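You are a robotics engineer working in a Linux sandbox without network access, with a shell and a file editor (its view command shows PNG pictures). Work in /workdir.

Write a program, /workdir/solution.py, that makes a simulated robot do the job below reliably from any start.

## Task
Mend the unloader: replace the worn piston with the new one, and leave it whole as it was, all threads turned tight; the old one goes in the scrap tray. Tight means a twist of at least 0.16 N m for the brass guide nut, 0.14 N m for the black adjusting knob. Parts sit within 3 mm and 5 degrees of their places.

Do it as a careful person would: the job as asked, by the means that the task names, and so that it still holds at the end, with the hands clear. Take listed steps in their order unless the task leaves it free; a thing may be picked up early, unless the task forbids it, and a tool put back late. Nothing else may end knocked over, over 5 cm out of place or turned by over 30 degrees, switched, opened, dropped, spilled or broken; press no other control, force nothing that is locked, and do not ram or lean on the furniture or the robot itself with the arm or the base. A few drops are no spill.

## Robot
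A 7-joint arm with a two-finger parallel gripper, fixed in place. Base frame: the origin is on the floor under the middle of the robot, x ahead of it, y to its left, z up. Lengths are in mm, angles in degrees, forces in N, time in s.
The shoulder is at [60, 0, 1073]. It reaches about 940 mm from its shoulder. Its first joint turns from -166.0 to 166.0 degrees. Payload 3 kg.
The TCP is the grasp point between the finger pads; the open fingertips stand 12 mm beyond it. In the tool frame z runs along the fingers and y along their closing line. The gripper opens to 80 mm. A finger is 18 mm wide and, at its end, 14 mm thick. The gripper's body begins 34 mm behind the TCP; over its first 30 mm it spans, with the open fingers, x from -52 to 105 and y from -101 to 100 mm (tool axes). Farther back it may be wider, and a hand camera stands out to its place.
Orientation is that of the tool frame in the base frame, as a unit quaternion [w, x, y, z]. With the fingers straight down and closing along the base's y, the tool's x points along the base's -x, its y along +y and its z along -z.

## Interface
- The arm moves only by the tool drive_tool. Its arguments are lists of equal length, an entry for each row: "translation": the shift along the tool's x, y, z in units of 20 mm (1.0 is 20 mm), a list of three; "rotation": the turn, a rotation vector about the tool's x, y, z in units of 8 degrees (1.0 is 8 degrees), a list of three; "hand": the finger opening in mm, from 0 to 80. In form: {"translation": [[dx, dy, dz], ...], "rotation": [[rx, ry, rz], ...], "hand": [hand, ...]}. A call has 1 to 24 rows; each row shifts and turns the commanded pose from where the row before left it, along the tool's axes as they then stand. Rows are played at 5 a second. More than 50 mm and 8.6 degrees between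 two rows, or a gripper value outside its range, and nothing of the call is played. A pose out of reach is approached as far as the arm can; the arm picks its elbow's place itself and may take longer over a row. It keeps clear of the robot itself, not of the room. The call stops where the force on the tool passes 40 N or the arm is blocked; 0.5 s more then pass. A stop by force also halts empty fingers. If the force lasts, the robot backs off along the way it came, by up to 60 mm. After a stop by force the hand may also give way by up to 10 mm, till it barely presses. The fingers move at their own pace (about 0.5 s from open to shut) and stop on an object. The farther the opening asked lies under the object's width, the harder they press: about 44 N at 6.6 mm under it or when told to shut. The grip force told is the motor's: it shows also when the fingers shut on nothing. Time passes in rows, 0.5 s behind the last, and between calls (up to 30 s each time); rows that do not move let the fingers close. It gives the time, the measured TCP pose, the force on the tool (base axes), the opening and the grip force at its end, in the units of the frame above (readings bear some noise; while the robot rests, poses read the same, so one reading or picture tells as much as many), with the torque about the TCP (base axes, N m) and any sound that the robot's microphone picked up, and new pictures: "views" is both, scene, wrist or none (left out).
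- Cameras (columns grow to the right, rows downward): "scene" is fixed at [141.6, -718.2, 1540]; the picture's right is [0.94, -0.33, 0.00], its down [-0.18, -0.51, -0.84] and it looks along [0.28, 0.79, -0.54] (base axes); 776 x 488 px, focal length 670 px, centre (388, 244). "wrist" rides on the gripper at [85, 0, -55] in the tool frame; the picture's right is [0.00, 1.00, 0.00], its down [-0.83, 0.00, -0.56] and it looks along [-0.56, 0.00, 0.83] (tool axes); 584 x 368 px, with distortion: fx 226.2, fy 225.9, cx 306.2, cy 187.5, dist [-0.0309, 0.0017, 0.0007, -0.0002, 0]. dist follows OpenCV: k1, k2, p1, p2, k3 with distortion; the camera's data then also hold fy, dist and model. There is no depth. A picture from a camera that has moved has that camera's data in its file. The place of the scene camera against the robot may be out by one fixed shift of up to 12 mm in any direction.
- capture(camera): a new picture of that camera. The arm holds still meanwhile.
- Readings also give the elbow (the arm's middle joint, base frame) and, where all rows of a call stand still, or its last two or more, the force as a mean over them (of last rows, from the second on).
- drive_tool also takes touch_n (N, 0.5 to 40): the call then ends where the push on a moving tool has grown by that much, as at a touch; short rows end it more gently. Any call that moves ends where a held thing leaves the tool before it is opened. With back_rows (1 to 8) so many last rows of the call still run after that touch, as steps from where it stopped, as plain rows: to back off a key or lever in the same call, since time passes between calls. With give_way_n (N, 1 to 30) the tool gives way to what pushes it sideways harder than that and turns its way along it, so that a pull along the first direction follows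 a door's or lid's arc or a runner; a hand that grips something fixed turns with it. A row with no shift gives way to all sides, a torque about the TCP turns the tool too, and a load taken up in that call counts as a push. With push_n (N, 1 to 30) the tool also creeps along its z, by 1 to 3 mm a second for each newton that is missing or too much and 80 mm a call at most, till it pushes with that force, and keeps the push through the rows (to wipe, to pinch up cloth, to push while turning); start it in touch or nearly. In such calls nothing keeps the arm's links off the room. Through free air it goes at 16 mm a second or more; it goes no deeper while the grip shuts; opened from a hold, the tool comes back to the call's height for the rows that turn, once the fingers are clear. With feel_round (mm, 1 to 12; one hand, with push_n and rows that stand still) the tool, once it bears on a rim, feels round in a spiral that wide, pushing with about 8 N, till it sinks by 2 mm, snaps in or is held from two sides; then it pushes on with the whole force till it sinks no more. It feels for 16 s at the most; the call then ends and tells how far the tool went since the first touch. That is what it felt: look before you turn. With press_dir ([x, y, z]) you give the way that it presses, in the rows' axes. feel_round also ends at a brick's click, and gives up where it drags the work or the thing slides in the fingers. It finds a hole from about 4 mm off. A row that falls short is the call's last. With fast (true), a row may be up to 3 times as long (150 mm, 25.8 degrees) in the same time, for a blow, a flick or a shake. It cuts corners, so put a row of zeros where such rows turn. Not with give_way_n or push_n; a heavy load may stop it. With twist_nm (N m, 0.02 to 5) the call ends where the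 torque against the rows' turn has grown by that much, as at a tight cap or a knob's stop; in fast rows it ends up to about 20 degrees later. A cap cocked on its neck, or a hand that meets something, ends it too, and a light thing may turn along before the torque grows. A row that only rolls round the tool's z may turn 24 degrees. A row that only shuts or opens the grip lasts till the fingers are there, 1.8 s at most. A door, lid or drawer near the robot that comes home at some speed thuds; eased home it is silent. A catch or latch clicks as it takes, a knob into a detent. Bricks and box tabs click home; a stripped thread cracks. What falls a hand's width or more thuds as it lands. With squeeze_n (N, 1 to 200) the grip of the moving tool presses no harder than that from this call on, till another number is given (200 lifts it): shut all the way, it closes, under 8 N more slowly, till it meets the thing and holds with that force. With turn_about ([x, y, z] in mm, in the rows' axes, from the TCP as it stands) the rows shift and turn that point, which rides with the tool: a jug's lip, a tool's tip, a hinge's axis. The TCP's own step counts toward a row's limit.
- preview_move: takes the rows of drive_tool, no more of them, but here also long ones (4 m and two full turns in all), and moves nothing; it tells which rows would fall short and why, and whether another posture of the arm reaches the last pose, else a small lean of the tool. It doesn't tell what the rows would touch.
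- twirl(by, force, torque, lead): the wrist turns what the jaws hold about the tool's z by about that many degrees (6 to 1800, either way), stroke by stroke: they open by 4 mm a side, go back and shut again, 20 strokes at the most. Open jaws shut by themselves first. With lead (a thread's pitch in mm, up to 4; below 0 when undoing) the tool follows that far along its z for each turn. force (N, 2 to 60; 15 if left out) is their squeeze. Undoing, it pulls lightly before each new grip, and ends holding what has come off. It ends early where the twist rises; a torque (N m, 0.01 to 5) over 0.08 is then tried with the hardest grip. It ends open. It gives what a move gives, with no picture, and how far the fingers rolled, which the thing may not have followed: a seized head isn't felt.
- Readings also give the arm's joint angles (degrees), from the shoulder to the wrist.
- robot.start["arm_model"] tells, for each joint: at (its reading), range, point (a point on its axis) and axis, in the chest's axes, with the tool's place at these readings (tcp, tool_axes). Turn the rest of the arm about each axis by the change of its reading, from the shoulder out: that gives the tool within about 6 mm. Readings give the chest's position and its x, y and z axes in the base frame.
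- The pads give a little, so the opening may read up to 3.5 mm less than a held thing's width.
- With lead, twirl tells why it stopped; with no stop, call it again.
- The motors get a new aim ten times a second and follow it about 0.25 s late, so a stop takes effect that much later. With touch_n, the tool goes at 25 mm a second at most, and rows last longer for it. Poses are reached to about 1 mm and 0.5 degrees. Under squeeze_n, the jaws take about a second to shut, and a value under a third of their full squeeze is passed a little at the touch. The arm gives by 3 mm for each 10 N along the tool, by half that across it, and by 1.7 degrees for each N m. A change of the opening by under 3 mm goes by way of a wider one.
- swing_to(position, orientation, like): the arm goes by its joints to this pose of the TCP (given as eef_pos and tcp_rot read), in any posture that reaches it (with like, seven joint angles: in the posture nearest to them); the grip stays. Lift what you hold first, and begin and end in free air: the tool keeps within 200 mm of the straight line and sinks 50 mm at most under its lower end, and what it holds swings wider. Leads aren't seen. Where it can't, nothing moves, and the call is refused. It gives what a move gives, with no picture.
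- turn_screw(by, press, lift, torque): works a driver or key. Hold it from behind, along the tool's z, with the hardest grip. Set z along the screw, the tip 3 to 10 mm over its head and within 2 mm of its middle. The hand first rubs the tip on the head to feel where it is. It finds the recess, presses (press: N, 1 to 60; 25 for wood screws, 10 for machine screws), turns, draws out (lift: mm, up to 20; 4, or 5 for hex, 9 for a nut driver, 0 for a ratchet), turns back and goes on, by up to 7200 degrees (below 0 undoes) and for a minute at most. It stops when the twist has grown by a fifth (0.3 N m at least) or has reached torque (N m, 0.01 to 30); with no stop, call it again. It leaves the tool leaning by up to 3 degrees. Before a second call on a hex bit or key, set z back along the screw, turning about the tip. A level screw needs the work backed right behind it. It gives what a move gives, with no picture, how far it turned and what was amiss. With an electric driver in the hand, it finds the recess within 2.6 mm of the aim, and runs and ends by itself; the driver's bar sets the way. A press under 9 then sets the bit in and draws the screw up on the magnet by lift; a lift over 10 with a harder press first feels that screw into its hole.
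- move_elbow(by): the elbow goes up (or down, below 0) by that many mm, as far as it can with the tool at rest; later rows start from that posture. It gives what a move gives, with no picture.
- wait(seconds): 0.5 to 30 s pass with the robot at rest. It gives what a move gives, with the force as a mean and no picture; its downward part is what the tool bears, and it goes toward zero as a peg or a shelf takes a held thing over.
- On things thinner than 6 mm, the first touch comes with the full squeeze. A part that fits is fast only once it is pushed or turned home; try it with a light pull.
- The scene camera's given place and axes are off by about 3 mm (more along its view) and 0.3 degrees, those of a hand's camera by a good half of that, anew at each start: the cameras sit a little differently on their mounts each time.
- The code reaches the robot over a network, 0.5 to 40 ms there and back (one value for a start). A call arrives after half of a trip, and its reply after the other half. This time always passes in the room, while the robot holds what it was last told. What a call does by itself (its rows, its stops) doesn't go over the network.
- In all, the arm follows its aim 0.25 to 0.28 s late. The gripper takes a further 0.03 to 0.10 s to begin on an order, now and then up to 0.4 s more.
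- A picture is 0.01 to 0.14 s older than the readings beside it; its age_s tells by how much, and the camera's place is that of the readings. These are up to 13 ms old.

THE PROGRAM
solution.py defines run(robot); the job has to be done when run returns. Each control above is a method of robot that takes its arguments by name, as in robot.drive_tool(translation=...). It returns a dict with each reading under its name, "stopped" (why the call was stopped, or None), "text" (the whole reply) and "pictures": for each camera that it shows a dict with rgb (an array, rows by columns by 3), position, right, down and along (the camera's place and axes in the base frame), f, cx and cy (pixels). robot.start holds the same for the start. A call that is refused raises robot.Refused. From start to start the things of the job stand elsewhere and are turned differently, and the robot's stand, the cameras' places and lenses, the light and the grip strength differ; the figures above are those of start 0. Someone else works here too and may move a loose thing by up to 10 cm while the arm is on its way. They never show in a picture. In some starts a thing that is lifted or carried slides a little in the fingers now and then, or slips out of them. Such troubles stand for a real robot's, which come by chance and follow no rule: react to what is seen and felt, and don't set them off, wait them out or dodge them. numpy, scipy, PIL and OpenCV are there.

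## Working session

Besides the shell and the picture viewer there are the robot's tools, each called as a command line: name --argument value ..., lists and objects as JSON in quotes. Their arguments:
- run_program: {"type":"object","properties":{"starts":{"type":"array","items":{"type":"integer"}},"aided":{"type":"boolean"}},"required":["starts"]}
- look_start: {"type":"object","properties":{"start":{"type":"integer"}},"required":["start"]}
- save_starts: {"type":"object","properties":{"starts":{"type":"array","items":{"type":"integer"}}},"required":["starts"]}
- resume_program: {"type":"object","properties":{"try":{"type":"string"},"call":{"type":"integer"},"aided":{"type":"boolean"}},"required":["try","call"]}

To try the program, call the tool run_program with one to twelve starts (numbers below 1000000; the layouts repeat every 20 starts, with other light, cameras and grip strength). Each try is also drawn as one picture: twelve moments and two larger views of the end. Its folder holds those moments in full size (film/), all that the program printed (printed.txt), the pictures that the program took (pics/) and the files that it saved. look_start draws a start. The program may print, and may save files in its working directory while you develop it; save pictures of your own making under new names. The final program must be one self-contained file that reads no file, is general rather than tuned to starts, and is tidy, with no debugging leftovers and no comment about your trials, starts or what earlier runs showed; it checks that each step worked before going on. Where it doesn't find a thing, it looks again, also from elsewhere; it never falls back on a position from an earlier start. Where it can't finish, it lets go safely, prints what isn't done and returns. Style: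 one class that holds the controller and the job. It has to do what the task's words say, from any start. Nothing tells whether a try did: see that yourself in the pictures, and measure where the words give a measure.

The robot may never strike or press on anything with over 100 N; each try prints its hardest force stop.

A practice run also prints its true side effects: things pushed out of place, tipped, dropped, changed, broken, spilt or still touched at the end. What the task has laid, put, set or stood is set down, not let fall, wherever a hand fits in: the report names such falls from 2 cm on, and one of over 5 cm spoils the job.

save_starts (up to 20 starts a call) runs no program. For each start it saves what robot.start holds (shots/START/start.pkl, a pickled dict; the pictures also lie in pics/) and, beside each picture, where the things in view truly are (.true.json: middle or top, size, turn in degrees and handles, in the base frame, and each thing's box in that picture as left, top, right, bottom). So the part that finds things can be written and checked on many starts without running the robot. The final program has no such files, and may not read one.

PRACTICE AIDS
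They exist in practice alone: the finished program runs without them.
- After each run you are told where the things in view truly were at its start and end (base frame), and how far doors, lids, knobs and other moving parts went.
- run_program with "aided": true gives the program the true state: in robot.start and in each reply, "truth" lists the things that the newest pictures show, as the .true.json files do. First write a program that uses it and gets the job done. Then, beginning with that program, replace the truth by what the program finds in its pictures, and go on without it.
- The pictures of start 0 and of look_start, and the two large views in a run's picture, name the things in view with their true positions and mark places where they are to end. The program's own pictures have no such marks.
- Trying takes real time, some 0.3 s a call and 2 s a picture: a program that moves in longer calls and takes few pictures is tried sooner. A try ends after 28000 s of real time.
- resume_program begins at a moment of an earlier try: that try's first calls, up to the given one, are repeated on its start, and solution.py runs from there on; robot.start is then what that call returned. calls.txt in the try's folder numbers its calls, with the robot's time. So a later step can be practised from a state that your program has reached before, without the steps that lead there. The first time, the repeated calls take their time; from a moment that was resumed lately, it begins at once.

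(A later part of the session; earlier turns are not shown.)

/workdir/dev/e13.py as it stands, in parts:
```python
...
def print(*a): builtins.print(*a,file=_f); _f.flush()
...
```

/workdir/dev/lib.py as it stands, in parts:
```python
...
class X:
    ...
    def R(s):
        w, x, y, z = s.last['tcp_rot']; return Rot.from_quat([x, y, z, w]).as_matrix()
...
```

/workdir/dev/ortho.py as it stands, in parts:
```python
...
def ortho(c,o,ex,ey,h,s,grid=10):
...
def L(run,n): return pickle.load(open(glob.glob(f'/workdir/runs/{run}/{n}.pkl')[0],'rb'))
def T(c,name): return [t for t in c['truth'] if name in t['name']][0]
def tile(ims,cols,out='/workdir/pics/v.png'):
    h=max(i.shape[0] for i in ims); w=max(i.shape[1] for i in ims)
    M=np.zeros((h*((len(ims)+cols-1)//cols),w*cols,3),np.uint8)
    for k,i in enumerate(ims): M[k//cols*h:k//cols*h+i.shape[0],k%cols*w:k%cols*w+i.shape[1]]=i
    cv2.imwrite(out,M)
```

View /workdir/pics/v.png

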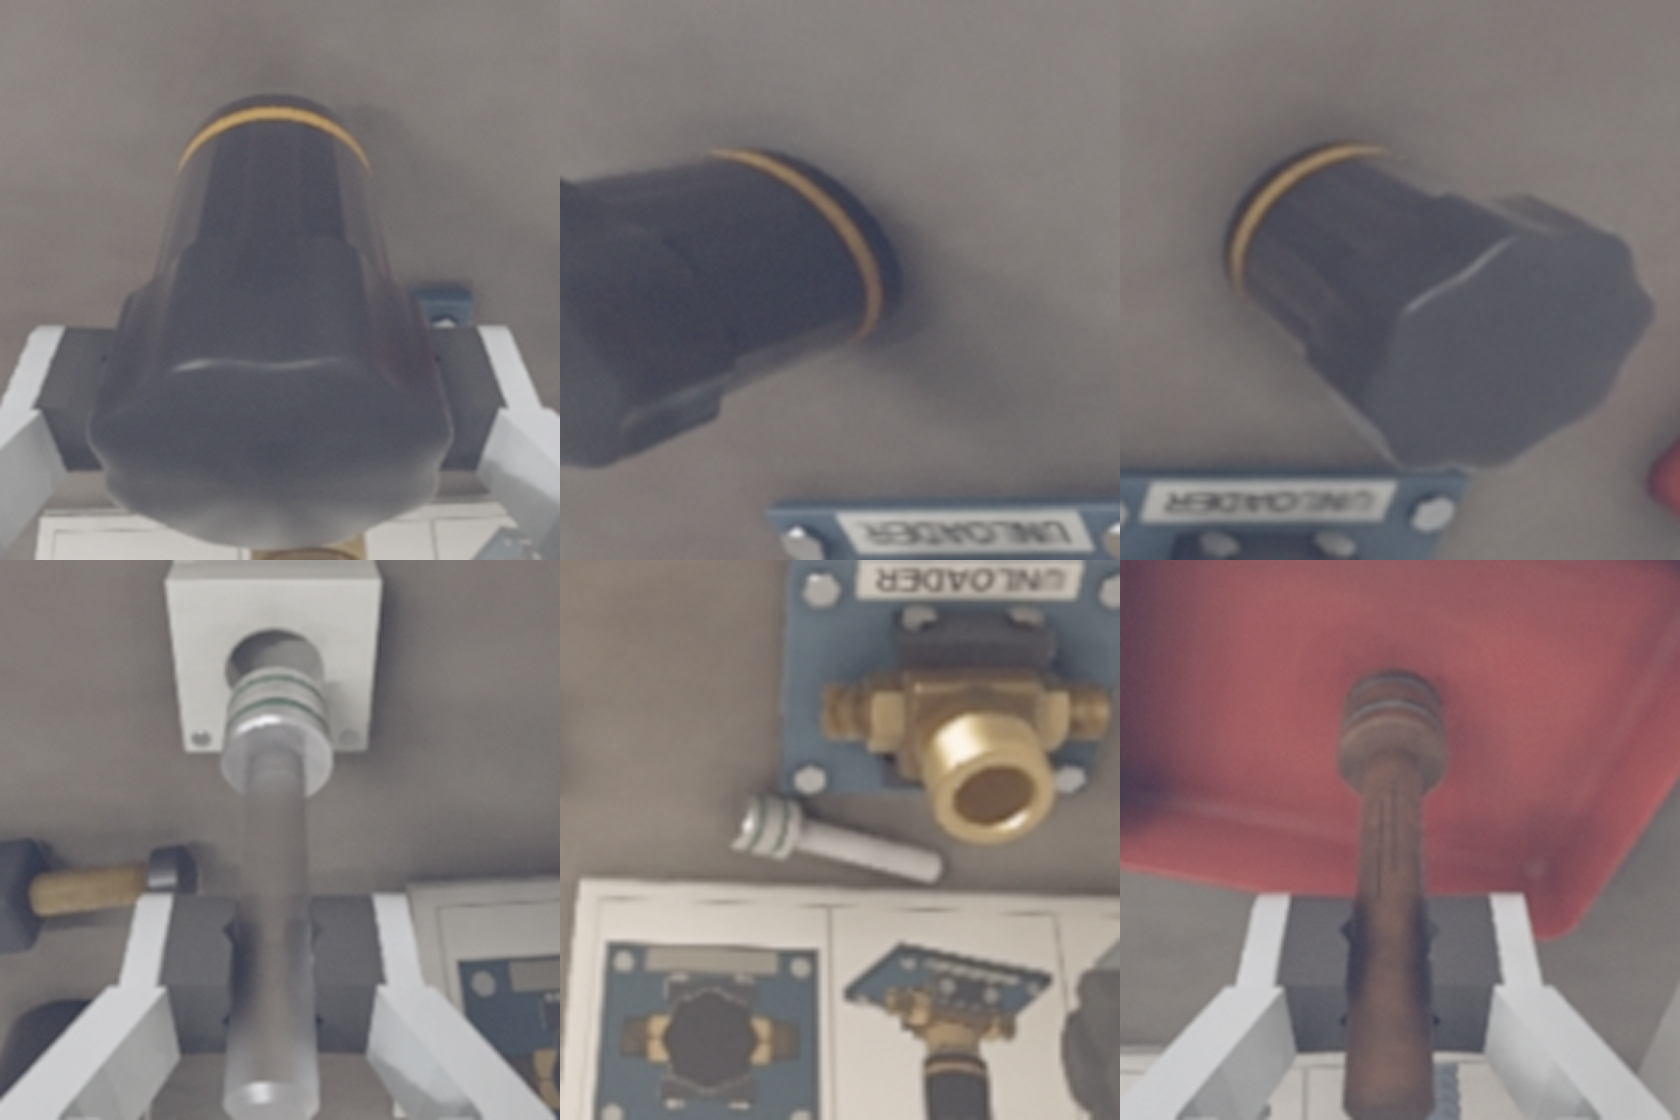

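```bash
mkdir -p /workdir/src; cd /workdir; cat > src/a_geom.py <<'E'
import itertools
from types import SimpleNamespace as Record

import cv2
import numpy as np
from scipy.spatial.transform import Rotation

UP = np.array([0.0, 0.0, 1.0])


# ---------------------------------------------------------------- poses (4 x 4, mm and degrees)

def frame(position=(0, 0, 0), yaw=0.0, lean=0.0, spin=0.0):
    """A pose whose z axis leans from the upright toward the heading `yaw`."""
    pose = np.eye(4)
    pose[:3, :3] = Rotation.from_euler("ZYZ", [yaw, lean, spin], degrees=True).as_matrix()
    pose[:3, 3] = position
    return pose


def nudged(pose, step):
    """The pose shifted by step[:3] and turned about its origin by the rotation vector step[3:]."""
    pose = pose.copy()
    pose[:3, 3] += step[:3]
    pose[:3, :3] = Rotation.from_rotvec(step[3:], degrees=True).as_matrix() @ pose[:3, :3]
    return pose


def outward(pose, points):
    return np.asarray(points, float) @ pose[:3, :3].T + pose[:3, 3]


def inward(pose, points):
    return (np.asarray(points, float) - pose[:3, 3]) @ pose[:3, :3]


def unit(vectors):
    return vectors / (np.linalg.norm(vectors, axis=-1, keepdims=True) + 1e-12)


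def heading(vector):
    return float(np.degrees(np.arctan2(vector[1], vector[0])))


def leaning(pose):
    return float(np.degrees(np.arccos(np.clip(pose[2, 2], -1, 1))))


def wrapped(angle, period=360):
    return (angle + period / 2) % period - period / 2


def lattice(*axes):
    return np.array(list(itertools.product(*axes)), float)


# ---------------------------------------------------------------- shapes, as the edges they show

def polygon(radius, sides=24, x=0.0, y=0.0):
    angles = np.arange(sides) * 2 * np.pi / sides
    return np.c_[x + radius * np.cos(angles), y + radius * np.sin(angles)]


def oblong(x0, x1, y0, y1):
    return np.array([[x0, y0], [x1, y0], [x1, y1], [x0, y1]], float)


def rim(corners, z, face=UP, wall=1):
    """Edge samples (point, tangent, two face normals) along a level loop.

    With wall=0 the loop is a mark on the face; with face=0 it is a band round the wall.
    """
    corners = np.c_[corners, np.full(len(corners), z)]
    edges = []
    for a, b in zip(corners, np.roll(corners, -1, axis=0)):
        count = int(np.ceil(np.linalg.norm(b - a) / 4))
        along = unit(b - a)
        for share in (np.arange(count) + 0.5) / count:
            edges.append([a + share * (b - a), along, face * np.ones(3), wall * np.cross(along, UP)])
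    return Record(edges=np.array(edges), limb=np.zeros(len(edges), bool), hulls=[], corners=corners)


def prism(corners, z0, z1):
    """A convex upright prism: its two rims, its limbs, and the half spaces that bound it."""
    sides = np.roll(corners, -1, axis=0) - corners
    normals = unit(np.c_[sides[:, 1], -sides[:, 0], np.zeros(len(sides))])
    hull = np.r_[np.c_[normals, (normals[:, :2] * corners).sum(1)], [[0, 0, 1, z1], [0, 0, -1, -z0]]]
    count = int(np.ceil((z1 - z0) / 4))
    edges = [[[*corner, z0 + (z1 - z0) * (i + 0.5) / count], UP, before, after]
             for corner, before, after in zip(corners, np.roll(normals, 1, axis=0), normals)
             for i in range(count)]
    limbs = Record(edges=np.array(edges), limb=np.ones(len(edges), bool), hulls=[hull],
                   corners=np.zeros((0, 3)))
    return joined(limbs, rim(corners, z0, -UP), rim(corners, z1))


def joined(*shapes, screens=()):
    """One shape out of several. Screens hide what lies behind them but show no edges."""
    return Record(edges=np.concatenate([shape.edges for shape in shapes]),
                  limb=np.concatenate([shape.limb for shape in shapes]),
                  corners=np.concatenate([shape.corners for shape in shapes]),
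                  hulls=[hull for shape in (*shapes, *screens) for hull in shape.hulls])


# ---------------------------------------------------------------- pictures

DIRECTIONS = 12


def make_view(picture, mount=np.eye(4), screens=()):
    """A picture as log brightness, yellowness and redness, with its camera and what hides things."""
    camera = np.eye(4)
    camera[:3] = np.column_stack([picture[key] for key in ("right", "down", "along", "position")])
    logs = np.log(cv2.GaussianBlur(np.asarray(picture["rgb"], np.float32), (0, 0), 0.7) + 12)
    colour = logs @ np.array([[1 / 3, 1 / 3, 1 / 3], [0.5, 0.5, -1], [1, -1, 0]], np.float32).T
    lens = (picture["f"], picture.get("fy", picture["f"]), picture["cx"], picture["cy"],
            *picture.get("dist", np.zeros(5)))
    return Record(colour=colour, camera=camera @ mount, lens=lens, screens=list(screens), maps={})


def project(view, points):
    fx, fy, cx, cy, k1, k2, p1, p2, k3 = view.lens
    seen = inward(view.camera, points)
    x, y = np.moveaxis(np.clip(seen[..., :2] / np.maximum(seen[..., 2:], 1), -2, 2), -1, 0)
    r = x * x + y * y
    bulge = 1 + r * (k1 + r * (k2 + r * k3))
    return np.stack([cx - 0.5 + fx * (x * bulge + 2 * p1 * x * y + p2 * (r + 2 * x * x)),
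                     cy - 0.5 + fy * (y * bulge + p1 * (r + 2 * y * y) + 2 * p2 * x * y)], -1)


def framed(view, pixels):
    return ((pixels > 2) & (pixels < np.array(view.colour.shape[1::-1]) - 3)).all(-1)


def sample(image, pixels):
    """The image's values at a two-dimensional array of pixels."""
    return cv2.remap(image, pixels.astype(np.float32), None, cv2.INTER_CUBIC,
                     borderMode=cv2.BORDER_REPLICATE)


def hidden(view, points, screens):
    """Which of the points lie behind one of the (shape, pose) screens."""
    behind = np.zeros(len(points), bool)
    for shape, pose in screens:
        start, eye = inward(pose, points), inward(pose, view.camera[:3, 3])
        for hull in shape.hulls:
            gap = hull[:, 3] - 0.1 - start @ hull[:, :3].T
            rate = (eye - start) @ hull[:, :3].T + 1e-9
            enters = np.where(rate < 0, gap / rate, 0).max(1)
            leaves = np.where(rate > 0, gap / rate, 1).min(1)
            behind |= enters < leaves
    return behind


def outline(view, shape, pose, screens=()):
    """Indices of the shape's edge samples that the view shows, their pixels and normals."""
    points, tangents, first, second = np.moveaxis(shape.edges, 1, 0)
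    sight = inward(pose, view.camera[:3, 3]) - points
    a, b = (first * sight).sum(1) > 0, (second * sight).sum(1) > 0
    shown = np.flatnonzero(np.where(shape.limb, a ^ b, a | b))
    placed = outward(pose, points[shown])
    pixels = project(view, placed)
    along = unit(project(view, outward(pose, points[shown] + 0.1 * tangents[shown])) - pixels)
    free = framed(view, pixels) & ~hidden(view, placed, [(shape, pose), *view.screens, *screens])
    return shown[free], pixels[free], along[free, ::-1] * [1, -1]


def nearest_edges(view, pixels, normals, reach):
    """How far along each normal the likeliest edge of the picture lies, and how clear it is."""
    steps = np.arange(-2 * reach - 1, 2 * reach + 1.01, 0.5)
    line = pixels[:, None] + steps[:, None] * normals[:, None]
    aside = (normals[:, ::-1] * [1, -1])[:, None]
    left, middle, right = (sample(view.colour, line + side * aside) for side in (-1, 0, 1))
    profile = (left + 2 * middle + right) / 4
    slope = np.linalg.norm(profile[:, 2:] - profile[:, :-2], axis=2)
    skew = np.linalg.norm(right - left, axis=2)[:, 2:-2] / 2
    before, here, after = slope[:, :-2], slope[:, 1:-1], slope[:, 2:]
    strength = np.maximum(here - skew, 0) * ((here >= before) & (here > after))
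    clarity = strength ** 2 / (strength ** 2 + 0.03 ** 2)
    shift = steps[2:-2] + 0.25 * (after - before) / np.maximum(2 * here - before - after, 1e-6)
    merit = clarity * strength ** 0.3 * np.exp(-0.5 * (steps[2:-2] / reach) ** 2)
    best = np.arange(len(pixels)), merit.argmax(1)
    return np.clip(shift[best], steps[0], steps[-1]), clarity[best]


def align(arrange, spread, reaches=(4, 3, 2, 1.5, 1, 1)):
    """Finds the parameters at which the edges of arrange(parameters) meet those of the pictures.

    arrange gives a list of (view, shape, pose, screens); spread is each parameter's likely size.
    Also gives the share of the outline that the pictures bear out.
    """
    spread = np.asarray(spread, float)
    values, match = np.zeros(len(spread)), 0.0
    for reach in reaches:
        varied = [arrange(values + step) for step in 0.01 * np.eye(len(values))]
        found = []
        for i, (view, shape, pose, screens) in enumerate(arrange(values)):
            shown, pixels, normals = outline(view, shape, pose, screens)
            if len(shown) >= 8:
                moved = [project(case[i][0], outward(case[i][2], case[i][1].edges[shown, 0])) for case in varied]
                slopes = ((np.array(moved) - pixels) * normals).sum(2).T / 0.01
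                found.append((slopes, *nearest_edges(view, pixels, normals, reach)))
        if not found:
            return values, 0.0
        slopes, shifts, clarity = (np.concatenate(column) for column in zip(*found))
        step = np.zeros(len(values))
        for width in (1.5 * reach, reach, 0.6 * reach):
            weights = clarity / (1 + ((shifts - slopes @ step) / width) ** 2) ** 2
            normal = (slopes.T * weights) @ slopes + np.diag(4 / spread ** 2)
            step = np.linalg.solve(normal, (slopes.T * weights) @ shifts - 4 * values / spread ** 2)
        values = values + step
        match = float(np.mean(clarity * np.exp(-0.5 * (shifts - slopes @ step) ** 2)))
    return values, match
E
cat > dev/vt.py <<'E'
import sys; sys.path.insert(0,'/workdir/dev')
from ortho import L,T,tile
import glob,os,pickle
exec(open('/workdir/src/a_geom.py').read())
np.set_printoptions(suppress=True,precision=2,linewidth=180)
RUNS=sorted(os.path.basename(d) for d in glob.glob('/workdir/runs/01[56]_*'))
def fingers(c):
    tool=np.eye(4); tool[:3,:3]=c['R']; tool[:3,3]=c['p']
    F=joined(prism(oblong(-10,10,0,16),-13,13),prism(oblong(-12,12,5,36),-45,-9))
    return [(F,tool@frame(yaw=a)@frame([0,c['w']/2,0])) for a in (0,180)]
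def V(r,n,mount=np.eye(4)):
    c=L(r,n); v=make_view(c,mount,fingers(c)); v.c=c; v.name=r+' '+n; return v
def has(r,n): return os.path.exists(f'/workdir/runs/{r}/{n}.pkl')
def draw(v,items,size=520,h=None):
    px=[outline(v,*it)[1:] for it in items]; n=np.concatenate([p[1] for p in px]); px=np.concatenate([p[0] for p in px])
    if not len(px): return np.zeros((size,size,3),np.uint8)
    c=(px.min(0)+px.max(0))/2; h=h or (px.max(0)-px.min(0)).max()/2+8; s=size/2/h
    M=np.array([[s,0,size/2-s*c[0]],[0,s,size/2-s*c[1]]])
    im=cv2.warpAffine(v.c['rgb'][:,:,::-1],M,(size,size),flags=cv2.INTER_CUBIC); im=(255*(im/255.)**.6).astype(np.uint8)
    sh,cl=nearest_edges(v,px,n,1)
    for p,g in zip(px@M[:,:2].T+M[:,2],cl*np.exp(-.5*sh**2)): cv2.circle(im,tuple(np.round(p*4).astype(int)),6,(0,int(255*g),int(255*(1-g))),-1,cv2.LINE_AA,2)
    cv2.putText(im,v.name,(4,14),0,.45,(0,255,255),1)
    return im
E
cat > dev/t1.py <<'E'
from vt import *
def lobes(r,d,n=32):
    a=np.arange(n)*2*np.pi/n; return polygon(1,n)*(r+d*np.cos(8*a))[:,None]
def plate(d):
    hx,hy,z,bx,by,bz,br,l0,l1,ly=np.array([51,61,8,42,52,13,6,-49,-34.5,38.5])+d
    return joined(rim(oblong(-hx,hx,-hy,hy),z),rim(oblong(l0,l1,-ly,ly),z,wall=0),*[rim(polygon(br,12,sx*bx,sy*by),bz) for sx in (-1,1) for sy in (-1,1)],
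      screens=[prism(oblong(-30,30,-28,28),8,30),prism(oblong(-22,22,-24,24),8,55),prism(oblong(-14,14,-50,50),20,48),prism(polygon(20),50,72)])
def knob(d):
    rs,z0,b0,b1,r,a,z1,z2=np.array([24,0,7,11,26,1.2,54,77])+d
    top=prism(lobes(r,a),z1,z2); top.hulls=prism(polygon(r+a-.5,8),z1,z2).hulls
    return joined(prism(polygon(rs),z0,54),rim(polygon(rs),b0,face=0),rim(polygon(rs),b1,face=0),top)
if __name__=='__main__':
  P,K=plate(0),knob(0); ims=[]
  for r in RUNS:
    vs=[V(r,n) for n in ('survey','cal157','cal67','cal-22')]; k=T(vs[0].c,'knob')['centre']
    def arr(x):
        pose=frame([k[0]+x[0],k[1]+x[1],722],x[2]); kp=pose@frame([0,0,62],x[3]); m=nudged(np.eye(4),x[4:]); out=[]
        for v in vs:
            w=Record(**vars(v)); w.camera=v.camera@m
            out+=[(w,P,pose,[(K,kp)]),(w,K,kp,[])]
        return out
    x,m=align(arr,[10,10,5,10,2,2,2,.3,.3,.3]); print(r,x,round(m,2))
    if len(ims)<8: a=arr(x); ims+=[draw(a[i][0],[a[i][1:],a[i+1][1:]],440) for i in (0,2,4,6)]
  tile(ims,4)
E
cd dev; time python3 t1.py
```

```text
015_start0 [ 0.38 -1.3  -0.37  1.03 -1.15  2.09 -1.74 -0.22  0.08 -0.03] 0.56
015_start1 [-0.41 -0.68 -0.24  0.37  1.95 -0.49 -0.83 -0.03  0.17 -0.09] 0.65
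015_start6 [-0.06 -0.7   0.02 -0.21  0.14  2.13 -0.64 -0.05 -0.06  0.06] 0.61
015_start8 [ 0.51 -0.76 -0.11 -0.03  0.8  -0.3  -0.9   0.    0.07 -0.05] 0.62
016_start10 [ 0.28  0.07 -0.07  0.15 -1.01  0.66 -4.59 -0.04  0.12 -0.16] 0.59
016_start11 [ 0.55  0.24 -0.04 -0.09  0.46  0.08  2.61  0.01  0.08 -0.01] 0.66
016_start12 [ 0.04  0.45 -0.25  0.1  -1.91  1.49  0.17 -0.02  0.16 -0.08] 0.66
016_start13 [ 0.1  -0.76 -0.09 -0.1  -0.58  0.05  0.64 -0.03 -0.04 -0.07] 0.64
016_start14 [ 0.45 -0.59 -0.    0.04  0.75  1.62 -0.16 -0.08  0.02 -0.14] 0.59
016_start16 [-0.8   0.14 -0.28  0.63  0.49 -1.08  4.07 -0.08  0.13 -0.17] 0.58
016_start2 [ 0.07  0.1   0.24  0.27  1.2   0.61  0.27  0.08  0.08 -0.14] 0.59
016_start3 [-0.03  0.37  0.09  0.21 -1.79  1.71  0.12 -0.08  0.17 -0.16] 0.59
016_start4 [-0.22  0.26 -0.03 -0.39  0.29  1.76 -3.91 -0.09  0.1  -0.22] 0.56
016_start5 [-0.34  0.68 -0.28 -0.01  1.35  0.41  1.57 -0.17 -0.01 -0.01] 0.66
016_start7 [-0.87 -0.12  0.06  0.09  1.27  1.47 -0.6  -0.01  0.05 -0.16] 0.61
016_start9 [ 0.84 -0.87 -0.13  0.43 -1.44  2.11 -0.83  0.    0.16 -0.07] 0.61
real	0m2.645s
user	0m2.478s
sys	0m0.176s
```

View /workdir/pics/v.png

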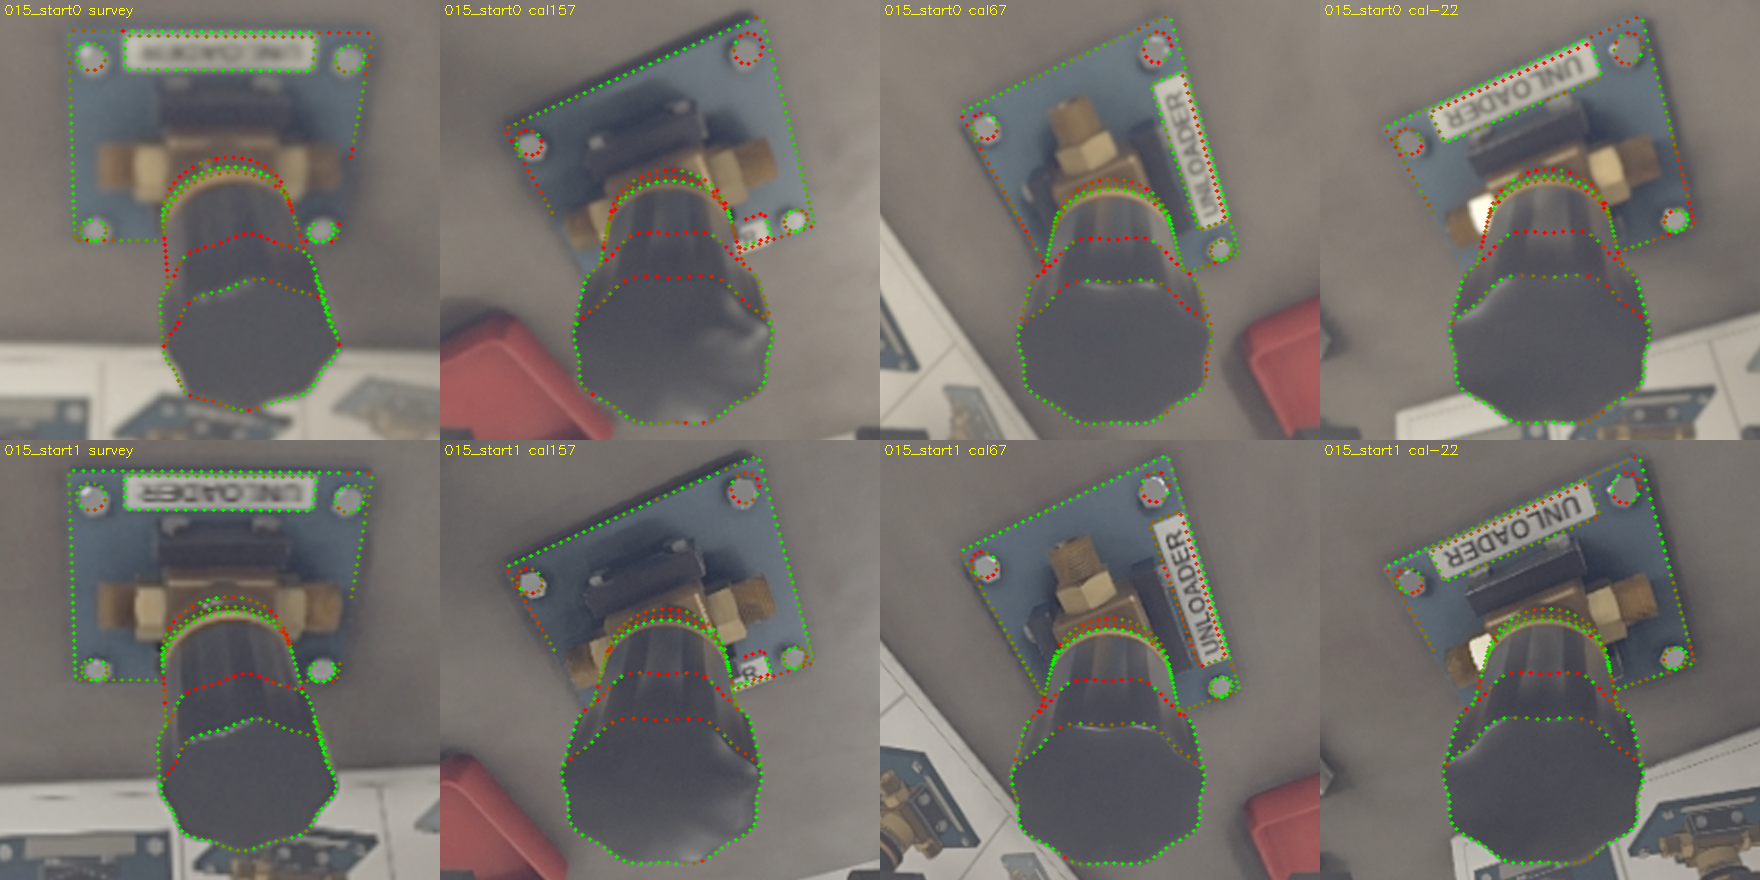

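```bash
cd /workdir/dev; cat > t2.py <<'E'
from vt import *
from t1 import lobes
D0=np.array([51.1,61.1,8.1,42,52,13,6,-49,-34.5,38.5, 20,13.2,71.5])
def plate(d,bore=False):
    hx,hy,z,bx,by,bz,br,l0,l1,ly,ro,ri,zt=D0+d
    ex=[rim(polygon(ro),zt),rim(polygon(ri),zt,wall=0)] if bore else []
    return joined(prism(oblong(-hx,hx,-hy,hy),0,z),rim(oblong(l0,l1,-ly,ly),z,wall=0),*[rim(polygon(br,12,sx*bx,sy*by),bz) for sx in (-1,1) for sy in (-1,1)],*ex,
      screens=[prism(oblong(-30,30,-28,28),8,30),prism(oblong(-22,22,-24,24),8,55),prism(oblong(-14,14,-50,50),20,48),prism(polygon(20),50,70)])
KS=prism(polygon(28),62,141)
M={r:np.zeros(6) for r in RUNS}
VS={r:[V(r,n) for n in ('survey','cal157','cal67','cal-22','stack0','new_far','tray','new_near0')] for r in RUNS}
KK={r:T(VS[r][0].c,'knob')['centre'] for r in RUNS}
def items(r,x,P,PB):
    k=KK[r]; pose=frame([k[0],k[1],722]); m=nudged(np.eye(4),x); out=[]
    for i,v in enumerate(VS[r]):
        w=Record(**vars(v)); w.camera=v.camera@m
        out+=[(w,P,pose,[(KS,pose)])] if i<4 else [(w,PB,pose,[])]
    return out
rs=RUNS[::2]
cache={}
def arr(x):
    key=x[:13].tobytes()
    if key not in cache: cache[key]=plate(x[:13]),plate(x[:13],True)
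    return [it for i,r in enumerate(rs) for it in items(r,x[13+6*i:19+6*i],*cache[key])]
x,m=align(arr,[5]*13+[2,2,2,.3,.3,.3]*len(rs),(4,3,2,2,1.5,1.5,1,1,1)); print(D0+x[:13],m); print(x[13:].reshape(-1,6))
P,PB=plate(x[:13]),plate(x[:13],True); ims=[]
for r in RUNS:
    M[r],m=align(lambda x:items(r,x,P,PB),[2,2,2,.3,.3,.3],(4,3,2,2,1.5,1.5,1,1,1)); print(r,M[r],round(m,2))
    if len(ims)<12: a=items(r,M[r],P,PB); ims+=[draw(a[i][0],[a[i][1:]],440) for i in (1,2,4,5)]
print(np.mean(list(M.values()),0),np.std(list(M.values()),0))
pickle.dump(M,open('mounts.pk','wb')); tile(ims,4)
E
time python3 t2.py
```

```text
[ 51.32  61.97   6.16  41.07  50.97  10.7    6.35 -51.19 -35.98  38.76  18.98  12.17  71.83] 0.7528877721511094
[[ 0.58  0.89 -0.54 -0.15 -0.1  -0.19]
 [-0.09 -0.56  0.89 -0.18 -0.02  0.07]
 [-0.62 -1.7  -3.8  -0.05  0.02 -0.04]
 [-1.44 -0.06  1.02  0.06  0.02 -0.21]
 [ 1.72 -0.32  0.88  0.03 -0.12 -0.07]
 [ 1.64 -2.16  0.71 -0.04 -0.03 -0.03]
 [ 0.52 -0.37 -3.19 -0.09 -0.02 -0.12]
 [ 1.59  0.69  1.05  0.11 -0.03 -0.09]]
015_start0 [ 0.61  0.9  -0.58 -0.16 -0.11 -0.2 ] 0.7
015_start1 [ 2.33 -1.87  0.3   0.02  0.15 -0.02] 0.79
015_start6 [-0.08 -0.55  0.9  -0.18 -0.02  0.07] 0.75
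015_start8 [ 1.   -2.69 -0.3   0.03  0.14 -0.01] 0.73
016_start10 [-0.62 -1.71 -3.8  -0.05  0.02 -0.04] 0.78
016_start11 [ 0.72 -1.78  3.51  0.12 -0.01  0.03] 0.8
016_start12 [-1.42 -0.07  1.03  0.05  0.01 -0.21] 0.79
016_start13 [-0.17 -1.3   1.84  0.08 -0.02 -0.07] 0.77
016_start14 [ 1.73 -0.32  0.89  0.03 -0.12 -0.07] 0.77
016_start16 [ 0.61 -2.2   5.48  0.01  0.09 -0.26] 0.73
016_start2 [ 1.64 -2.17  0.69 -0.05 -0.04 -0.03] 0.71
016_start3 [-0.8   0.21  1.35  0.04 -0.23  0.  ] 0.76
016_start4 [ 0.52 -0.38 -3.2  -0.09 -0.02 -0.12] 0.75
016_start5 [ 1.46 -1.18  2.39 -0.1  -0.19 -0.12] 0.79
016_start7 [ 1.56  0.7   1.05  0.12 -0.02 -0.09] 0.77
016_start9 [-0.22 -0.77 -0.3   0.    0.1  -0.24] 0.69
[ 0.55 -0.95  0.7  -0.01 -0.02 -0.09] [1.01 1.05 2.16 0.09 0.1  0.1 ]
real	0m11.962s
user	0m12.493s
sys	0m0.500s
```

View /workdir/pics/v.png

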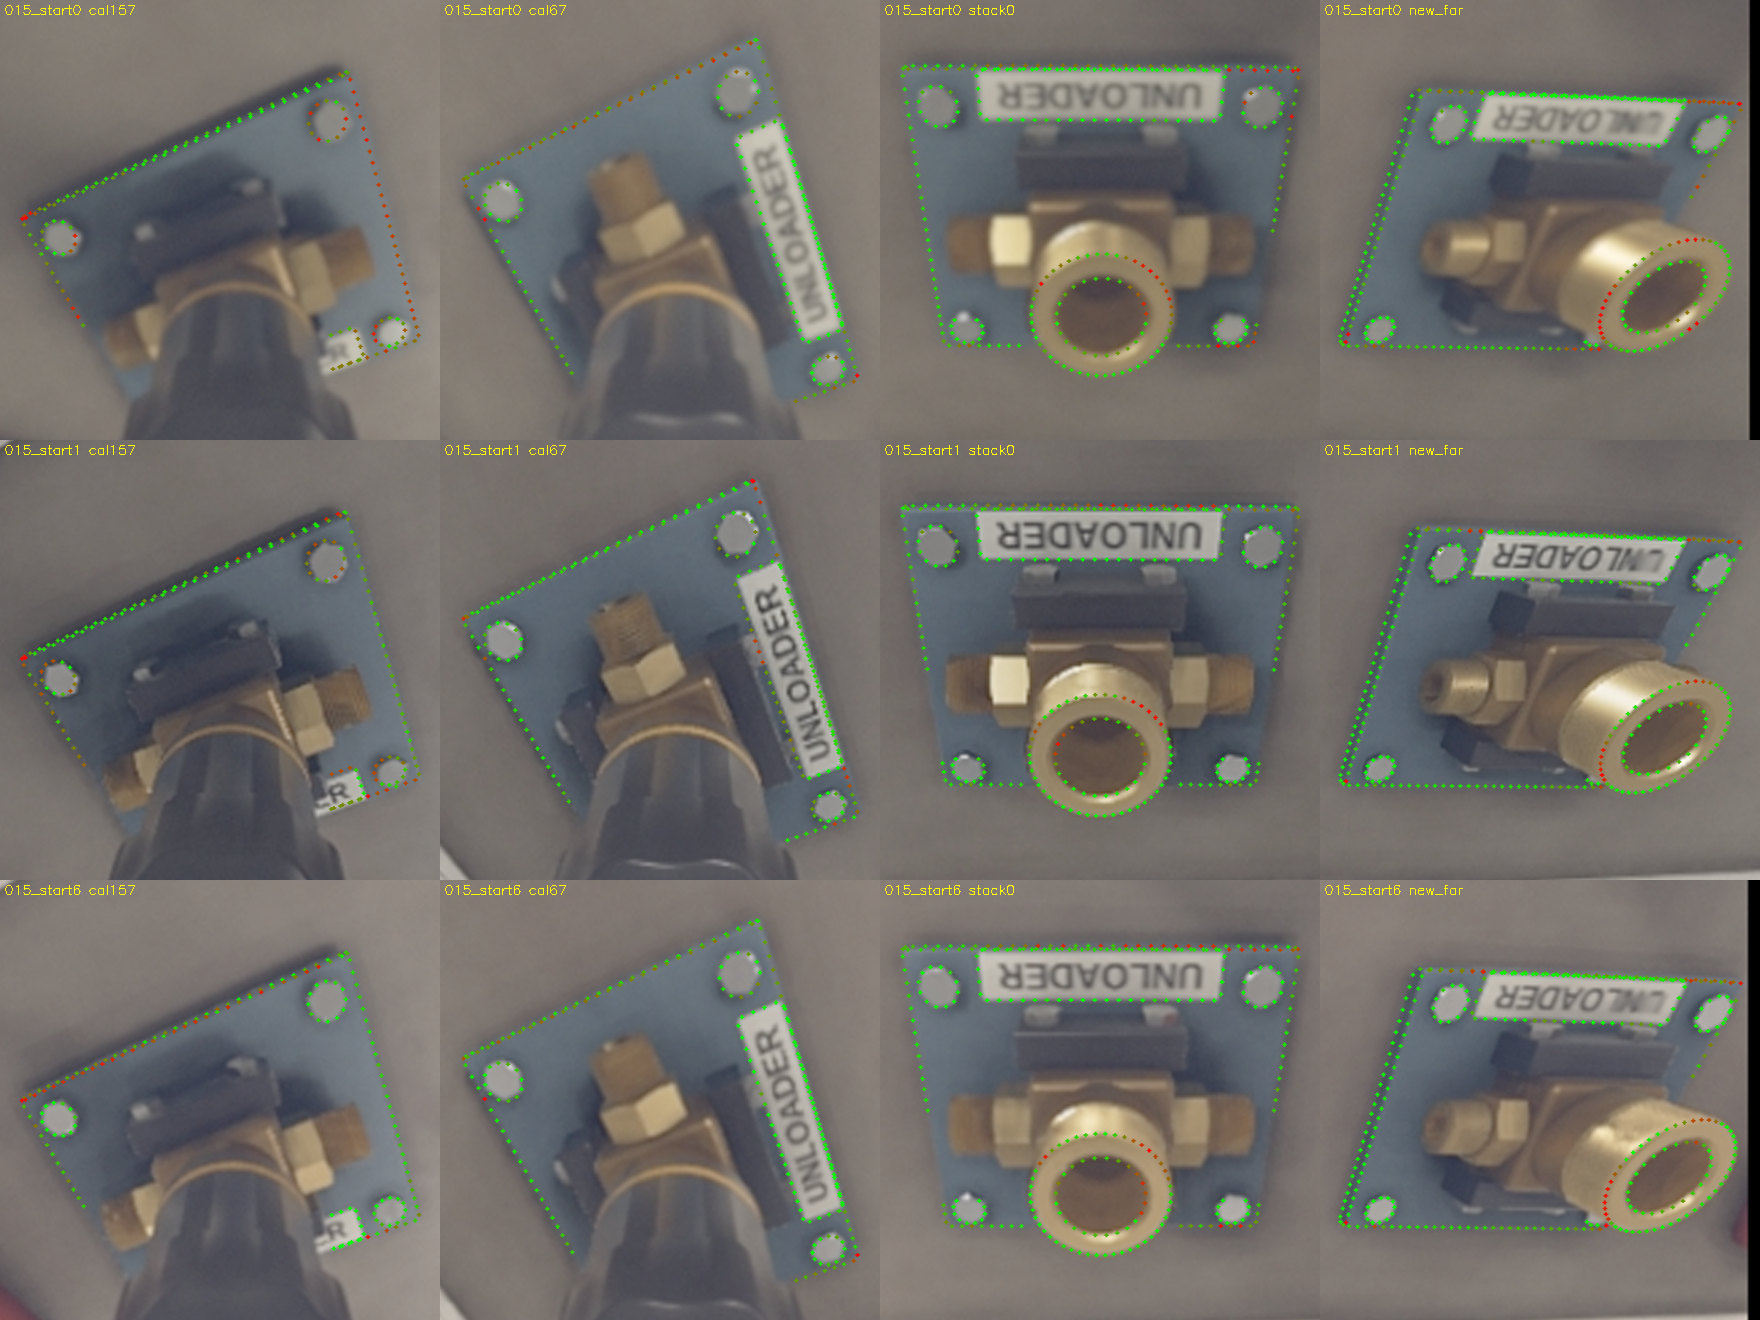

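```bash
cd /workdir/dev; python3 -c "
from ortho import *
ims=[]
for r,n in (('016_start13','cal157'),('016_start13','nut_at'),('015_start1','knob_parked')):
    c=L(r,n); R=c['R']; 
    o=c['p']+R@[9,c['w']/2+10,0]
    ims.append(ortho(c,o,R[:,1],-R[:,2],35,8,5))
for r,n in (('016_start13','cal157'),('016_start13','nut_at'),('015_start1','knob_parked')):
    c=L(r,n); x=int(306+c['w']*1.1)-20
    im=cv2.resize(c['rgb'][228:368,x:x+140,::-1],(560,560),interpolation=cv2.INTER_CUBIC); ims.append((255*(im/255.)**.6).astype(np.uint8))
tile(ims,3)
"
```

```text
(no output)
```

View /workdir/pics/v.png

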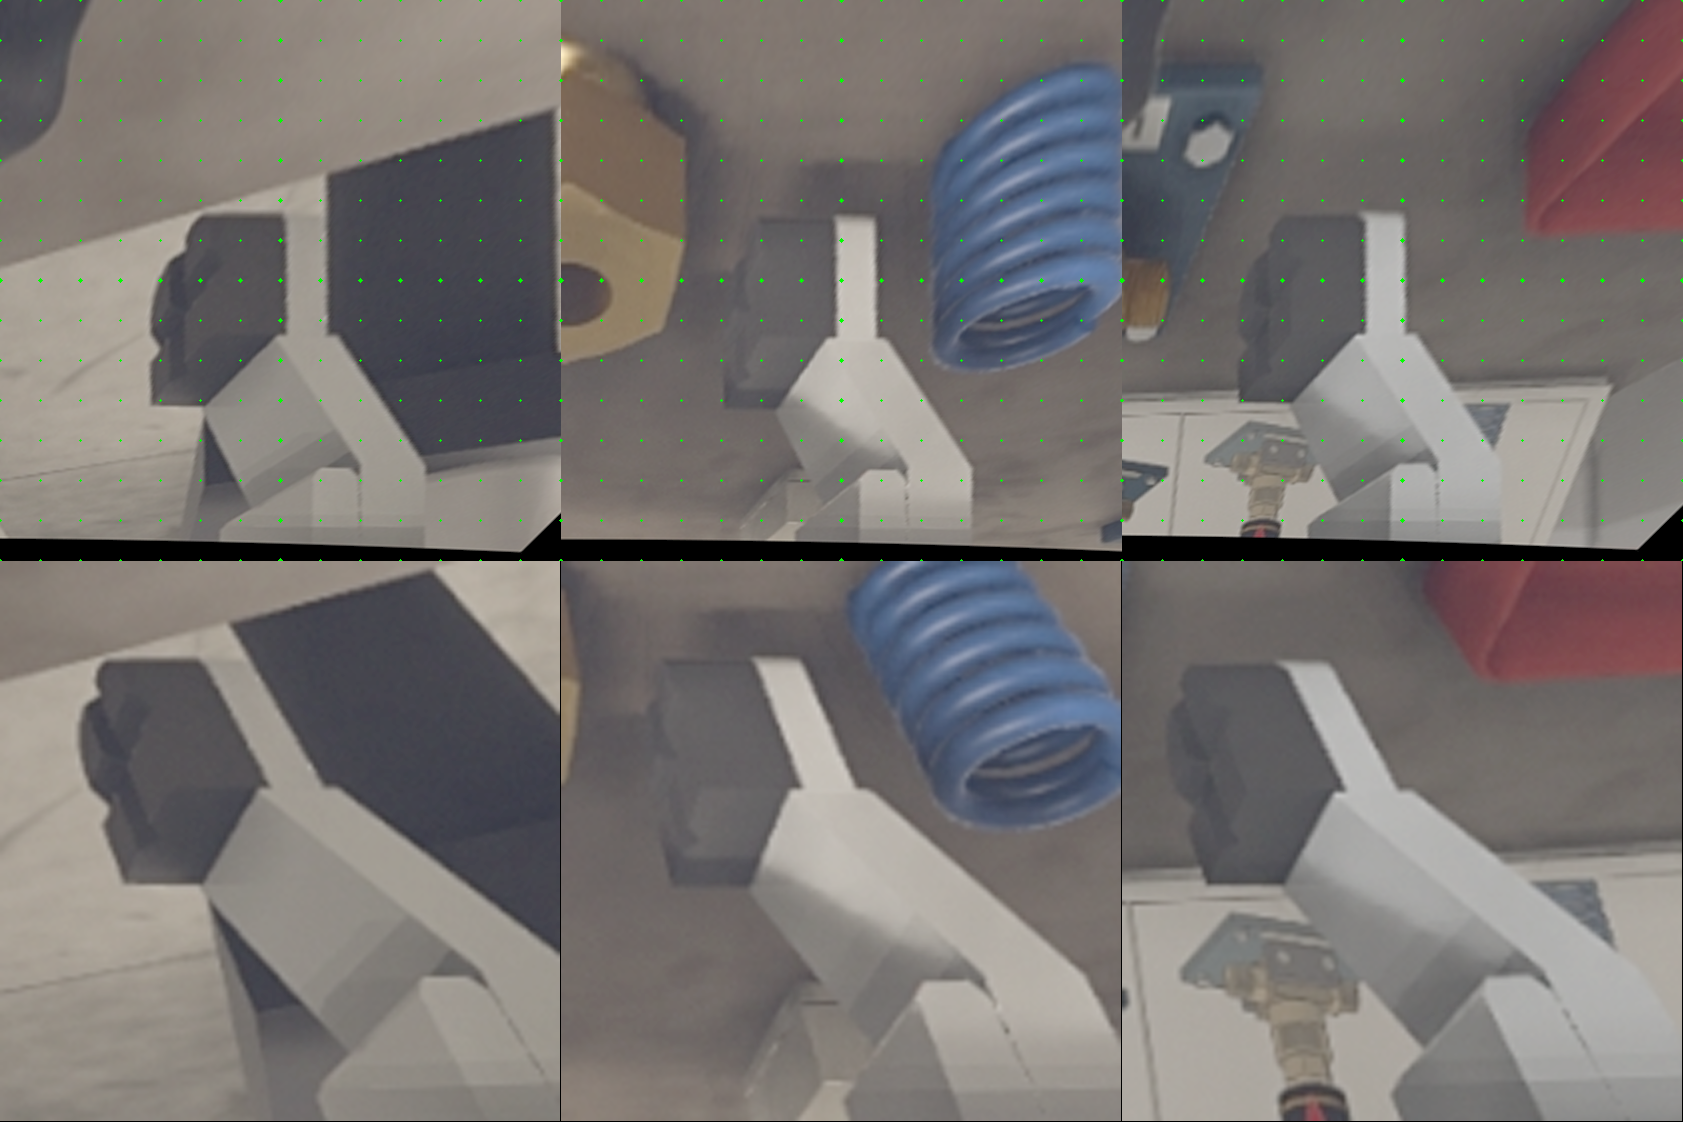

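```bash
cd /workdir; python3 - <<'E'
s=open('src/a_geom.py').read()
old=s[s.index('def rim('):s.index('def prism(')]
new='''def line(corners, face=UP, wall=0):
    """Edge samples (point, tangent, two face normals) along a line drawn on a face."""
    corners = np.array(corners, float)
    edges = []
    for a, b in zip(corners, corners[1:]):
        count = int(np.ceil(np.linalg.norm(b - a) / 4))
        along = unit(b - a)
        for share in (np.arange(count) + 0.5) / count:
            edges.append([a + share * (b - a), along, face * np.ones(3), wall * np.cross(along, UP)])
    return Record(edges=np.array(edges), limb=np.zeros(len(edges), bool), hulls=[], corners=corners)


def rim(corners, z, face=UP, wall=1):
    """A level loop. With wall=0 it is a mark on the face; with face=0, a band round the wall."""
    return line([[x, y, z] for x, y in (*corners, corners[0])], face, wall)


'''
s=s.replace(old,new)
old=s[s.index('    logs = np.log'):s.index('    lens = (')]
new='''    rgb = cv2.GaussianBlur(np.asarray(picture["rgb"], np.float32), (0, 0), 0.7)
    rgb /= np.median(rgb[::4, ::4], axis=(0, 1)) + 1
    colour = rgb @ np.array([[1 / 3, 1 / 3, 1 / 3], [0.5, 0.5, -1], [1, -1, 0]], np.float32).T
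'''
s=s.replace(old,new).replace('A picture as log brightness','A picture as brightness')
open('src/a_geom.py','w').write(s)
s=open('dev/vt.py').read()
old=s[s.index('def fingers'):s.index('def has(')]
new='''FS=joined(prism(oblong(-10,10,0,16),-9,9.5),prism(oblong(-11,11,8,24),-18,-6),prism(oblong(-12,12,12,28),-45,-14))
GM={}
def given(r):
    if r not in GM:
        ms=[]
        for n in ('survey','cal157','cal67','cal-22','stack0','stack1','stack2','stack3','new_at','knob_parked','nut_parked'):
            c=L(r,n); t=np.eye(4); t[:3,:3]=c['R']; t[:3,3]=c['p']; cam=np.eye(4); cam[:3]=np.column_stack([c[k] for k in ("right","down","along","position")]); ms.append(np.linalg.inv(cam)@t)
        GM[r]=np.median(ms,0)
    return GM[r]
MOUNT=pickle.load(open('/workdir/dev/mounts.pk','rb'))
def V(r,n,cal=False):
    c=L(r,n); v=make_view(c); v.tool=v.camera@given(r); v.c=c; v.name=r+' '+n
    v.fingers=[v.tool@frame(yaw=a)@frame([0,c['w']/2,0]) for a in (0,180)]
    v.fingers=[v.tool@np.diag([1,s,1,1])@frame([0,c['w']/2,0]) for s in (1,-1)]
    v.screens=[(FS,f) for f in v.fingers]
    if cal: v.camera=v.camera@nudged(np.eye(4),MOUNT[r])
    return v
'''
open('dev/vt.py','w').write(s.replace(old,new))
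E
cd dev; cat > t3.py <<'E'
from vt import *
from t1 import lobes
D=dict(plate=[52.1,62.1,7.9,41,51,12,6.2,-51,-36,38.5, 19,12.5,72],
 finger=[19,-23,8.7,-7.3,9.3,8,14.3,16,-7.5,26.3,-23.5],
 nut=[17.3,6.6,6.1,23,12,0],
 collar=[12.25,7.2,0,11],
 spring=[10.8,7.5,0.5,27.5],
 knob=[23.5,0,7,11,26,1.2,54,77],
 )
def plate(d,bore=False):
    hx,hy,z,bx,by,bz,br,l0,l1,ly,ro,ri,zt=d
    ex=[rim(polygon(ro),zt),rim(polygon(ri),zt,wall=0)] if bore else []
    return joined(rim(oblong(-hx,hx,-hy,hy),z),rim(oblong(l0,l1,-ly,ly),z,wall=0),*[rim(polygon(br,12,sx*bx,sy*by),bz) for sx in (-1,1) for sy in (-1,1)],*ex,
      screens=[prism(oblong(-30,30,-28,28),8,30),prism(oblong(-22,22,-24,24),8,55),prism(oblong(-14,14,-50,50),20,48),prism(polygon(20),50,70)])
def finger(d):
    ay,az,by,bz,y0,zt,y1,gy,gz,hy,hz=d; f=np.array([1.,0,-1])
    return joined(line([[-9,ay,az],[-9,by,bz],[9,by,bz]],f),line([[9,y0,-6.5],[9,y0,zt],[9,y1,zt],[9,y1,-6.5]],f),line([[9,gy,gz],[9,hy,hz]],f))
def nut(d): r,h,z0,z1,rs,zs=d; return joined(prism(polygon(r,6),z0,z1),rim(polygon(h,16),z1,wall=0),prism(polygon(rs),zs,z0))
def collar(d): r,h,z0,z1=d; return joined(prism(polygon(r),z0,z1),rim(polygon(h,16),z1,wall=0))
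spring=collar
def knob(d):
    rs,z0,b0,b1,r,a,z1,z2=d
    top=prism(lobes(r,a),z1,z2); top.hulls=prism(polygon(r+a-.5,8),z1,z2).hulls
    return joined(prism(polygon(rs),z0,54.1),rim(polygon(rs),b0,face=0),rim(polygon(rs),b1,face=0),top)
STEM=prism(polygon(6),60,132); BODY=prism(polygon(19),40,72)
NAMES='survey,cal157,cal67,cal-22,stack0,new_far,tray,new_near0,stack2,stack3,stack4'.split(',')
VS={r:[V(r,n) for n in NAMES] for r in RUNS}
KK={r:T(VS[r][0].c,'knob')['centre'] for r in RUNS}
D0=np.concatenate(list(D.values())); ND=len(D0); cache={}
def split(x):
    d=D0+x; out={}; i=0
    for k in D: out[k]=d[i:i+len(D[k])]; i+=len(D[k])
    return out
def shapes(x):
    S={}
    for k,d in split(x).items():
        key=(k,d.tobytes())
        if key not in cache: cache[key]=globals()[k](d),plate(d,True) if k=='plate' else None
        S[k]=cache[key][0]
        if k=='plate': S['bore']=cache[key][1]
    return S
def items(r,x,S):
    k=KK[r]; pose=frame([k[0],k[1],722]); m=nudged(np.eye(4),x); out=[]
    def at(z): p=pose.copy(); p[2,3]+=z; return p
    npz=pose@frame([0,0,66],90)
    for n,v in zip(NAMES,VS[r]):
        w=Record(**vars(v)); w.camera=v.camera@m
        th=[(S['plate'],pose),(S['knob'],at(62))] if n in NAMES[:4] else [(S['bore'],pose)] if n in NAMES[:8] else [(S['plate'],pose),(S['nut'],npz),(S['spring'],at(89)),(S['collar'],at(117))][:int(n[-1])]
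        ex=[(STEM,pose),(BODY,pose)] if n in NAMES[8:] else []
        out+=[(w,*t,[o for o in th if o is not t]+ex) for t in th]
        if n!='tray':
            u=Record(**vars(w)); u.screens=[]; out+=[(u,S['finger'],f,[]) for f in v.fingers]
    return out
if __name__=='__main__':
  M=dict(MOUNT)
  rs=RUNS; ic={}
  def arr(x):
    S=shapes(x[:ND]); out=[]
    for i,r in enumerate(rs):
        key=(r,x[:ND].tobytes(),x[ND+6*i:ND+6+6*i].tobytes())
        if key not in ic: ic[key]=items(r,x[ND+6*i:ND+6+6*i],S)
        out+=ic[key]
    if len(ic)>2000: ic.clear()
    return out
  x,m=align(arr,[2]*ND+[1,1,1,.2,.2,.2]*len(rs),(4,3,2,2,1.5,1.5,1,1,1)); print(m); print(x[ND:].reshape(-1,6).mean(0))
  for k,d in split(x[:ND]).items(): print(k,d)
  S=shapes(x[:ND]); ims=[]
  for r in RUNS:
    M[r],m=align(lambda x:items(r,x,S),[2,2,2,.3,.3,.3],(4,3,2,2,1.5,1.5,1,1,1)); print(r,M[r],round(m,2))
    if len(ims)<12:
        a=items(r,M[r],S)
        for n,ks in (('cal157',['finger']),('cal67',['knob']),('stack2',['nut']),('stack4',['nut','spring','collar'])):
            b=[i for i in a if i[0].name.endswith(n) and any(i[1] is S[k] for k in ks)][:len(ks)]; ims.append(draw(b[0][0],[i[1:] for i in b],440))
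  print(np.mean(list(M.values()),0),np.std(list(M.values()),0))
  pickle.dump(M,open('mounts.pk','wb')); tile(ims,4)
E
time python3 t3.py
```

```text
0.7447866862233687
[ 0.27 -0.31 -0.24  0.02  0.03 -0.02]
plate [ 51.03  61.86   7.58  41.15  51.05  11.89   6.03 -50.89 -36.4   38.32  18.91  12.42  72.88]
finger [ 17.47 -23.81   8.04  -5.94   9.41   9.49  14.37  16.57  -7.12  27.04 -23.01]
nut [17.54  6.37  8.93 22.12 12.    0.  ]
collar [12.69  7.34  0.41 10.49]
spring [11.07  8.25  1.94 26.5 ]
knob [24.13  6.61  6.82 13.58 26.13  1.37 52.15 75.2 ]
015_start0 [-0.37  0.88 -1.28 -0.19  0.09  0.02] 0.67
015_start1 [ 2.95 -1.32 -0.55  0.03  0.06  0.02] 0.78
015_start6 [-0.06  0.02 -0.51 -0.18 -0.04  0.12] 0.73
015_start8 [ 1.42 -1.99 -1.28  0.07  0.07  0.02] 0.75
016_start10 [-0.95 -0.95 -5.06 -0.07  0.08 -0.01] 0.76
016_start11 [ 0.13 -1.23  2.54  0.14  0.08  0.1 ] 0.78
016_start12 [-2.2   0.27  0.14 -0.01  0.14 -0.16] 0.79
016_start13 [-0.05 -0.65  0.86  0.14 -0.06 -0.04] 0.77
016_start14 [ 1.61  0.49 -0.22  0.06 -0.09 -0.01] 0.75
016_start16 [-0.05 -1.45  4.89  0.06  0.21 -0.18] 0.73
016_start2 [ 1.49 -0.59 -0.06  0.21 -0.04 -0.01] 0.72
016_start3 [-1.37  0.87  0.39  0.06 -0.11  0.07] 0.75
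016_start4 [ 0.12  0.36 -4.21 -0.08  0.05 -0.07] 0.73
016_start5 [ 0.98 -0.33  1.82 -0.03 -0.12 -0.04] 0.77
016_start7 [ 1.59  0.46  0.01 -0.07 -0.    0.02] 0.75
016_start9 [-0.84  0.18 -1.36  0.1   0.18 -0.14] 0.7
[ 0.28 -0.31 -0.24  0.02  0.03 -0.02] [1.28 0.86 2.27 0.11 0.1  0.08]
real	0m56.707s
user	0m58.078s
sys	0m1.267s
```

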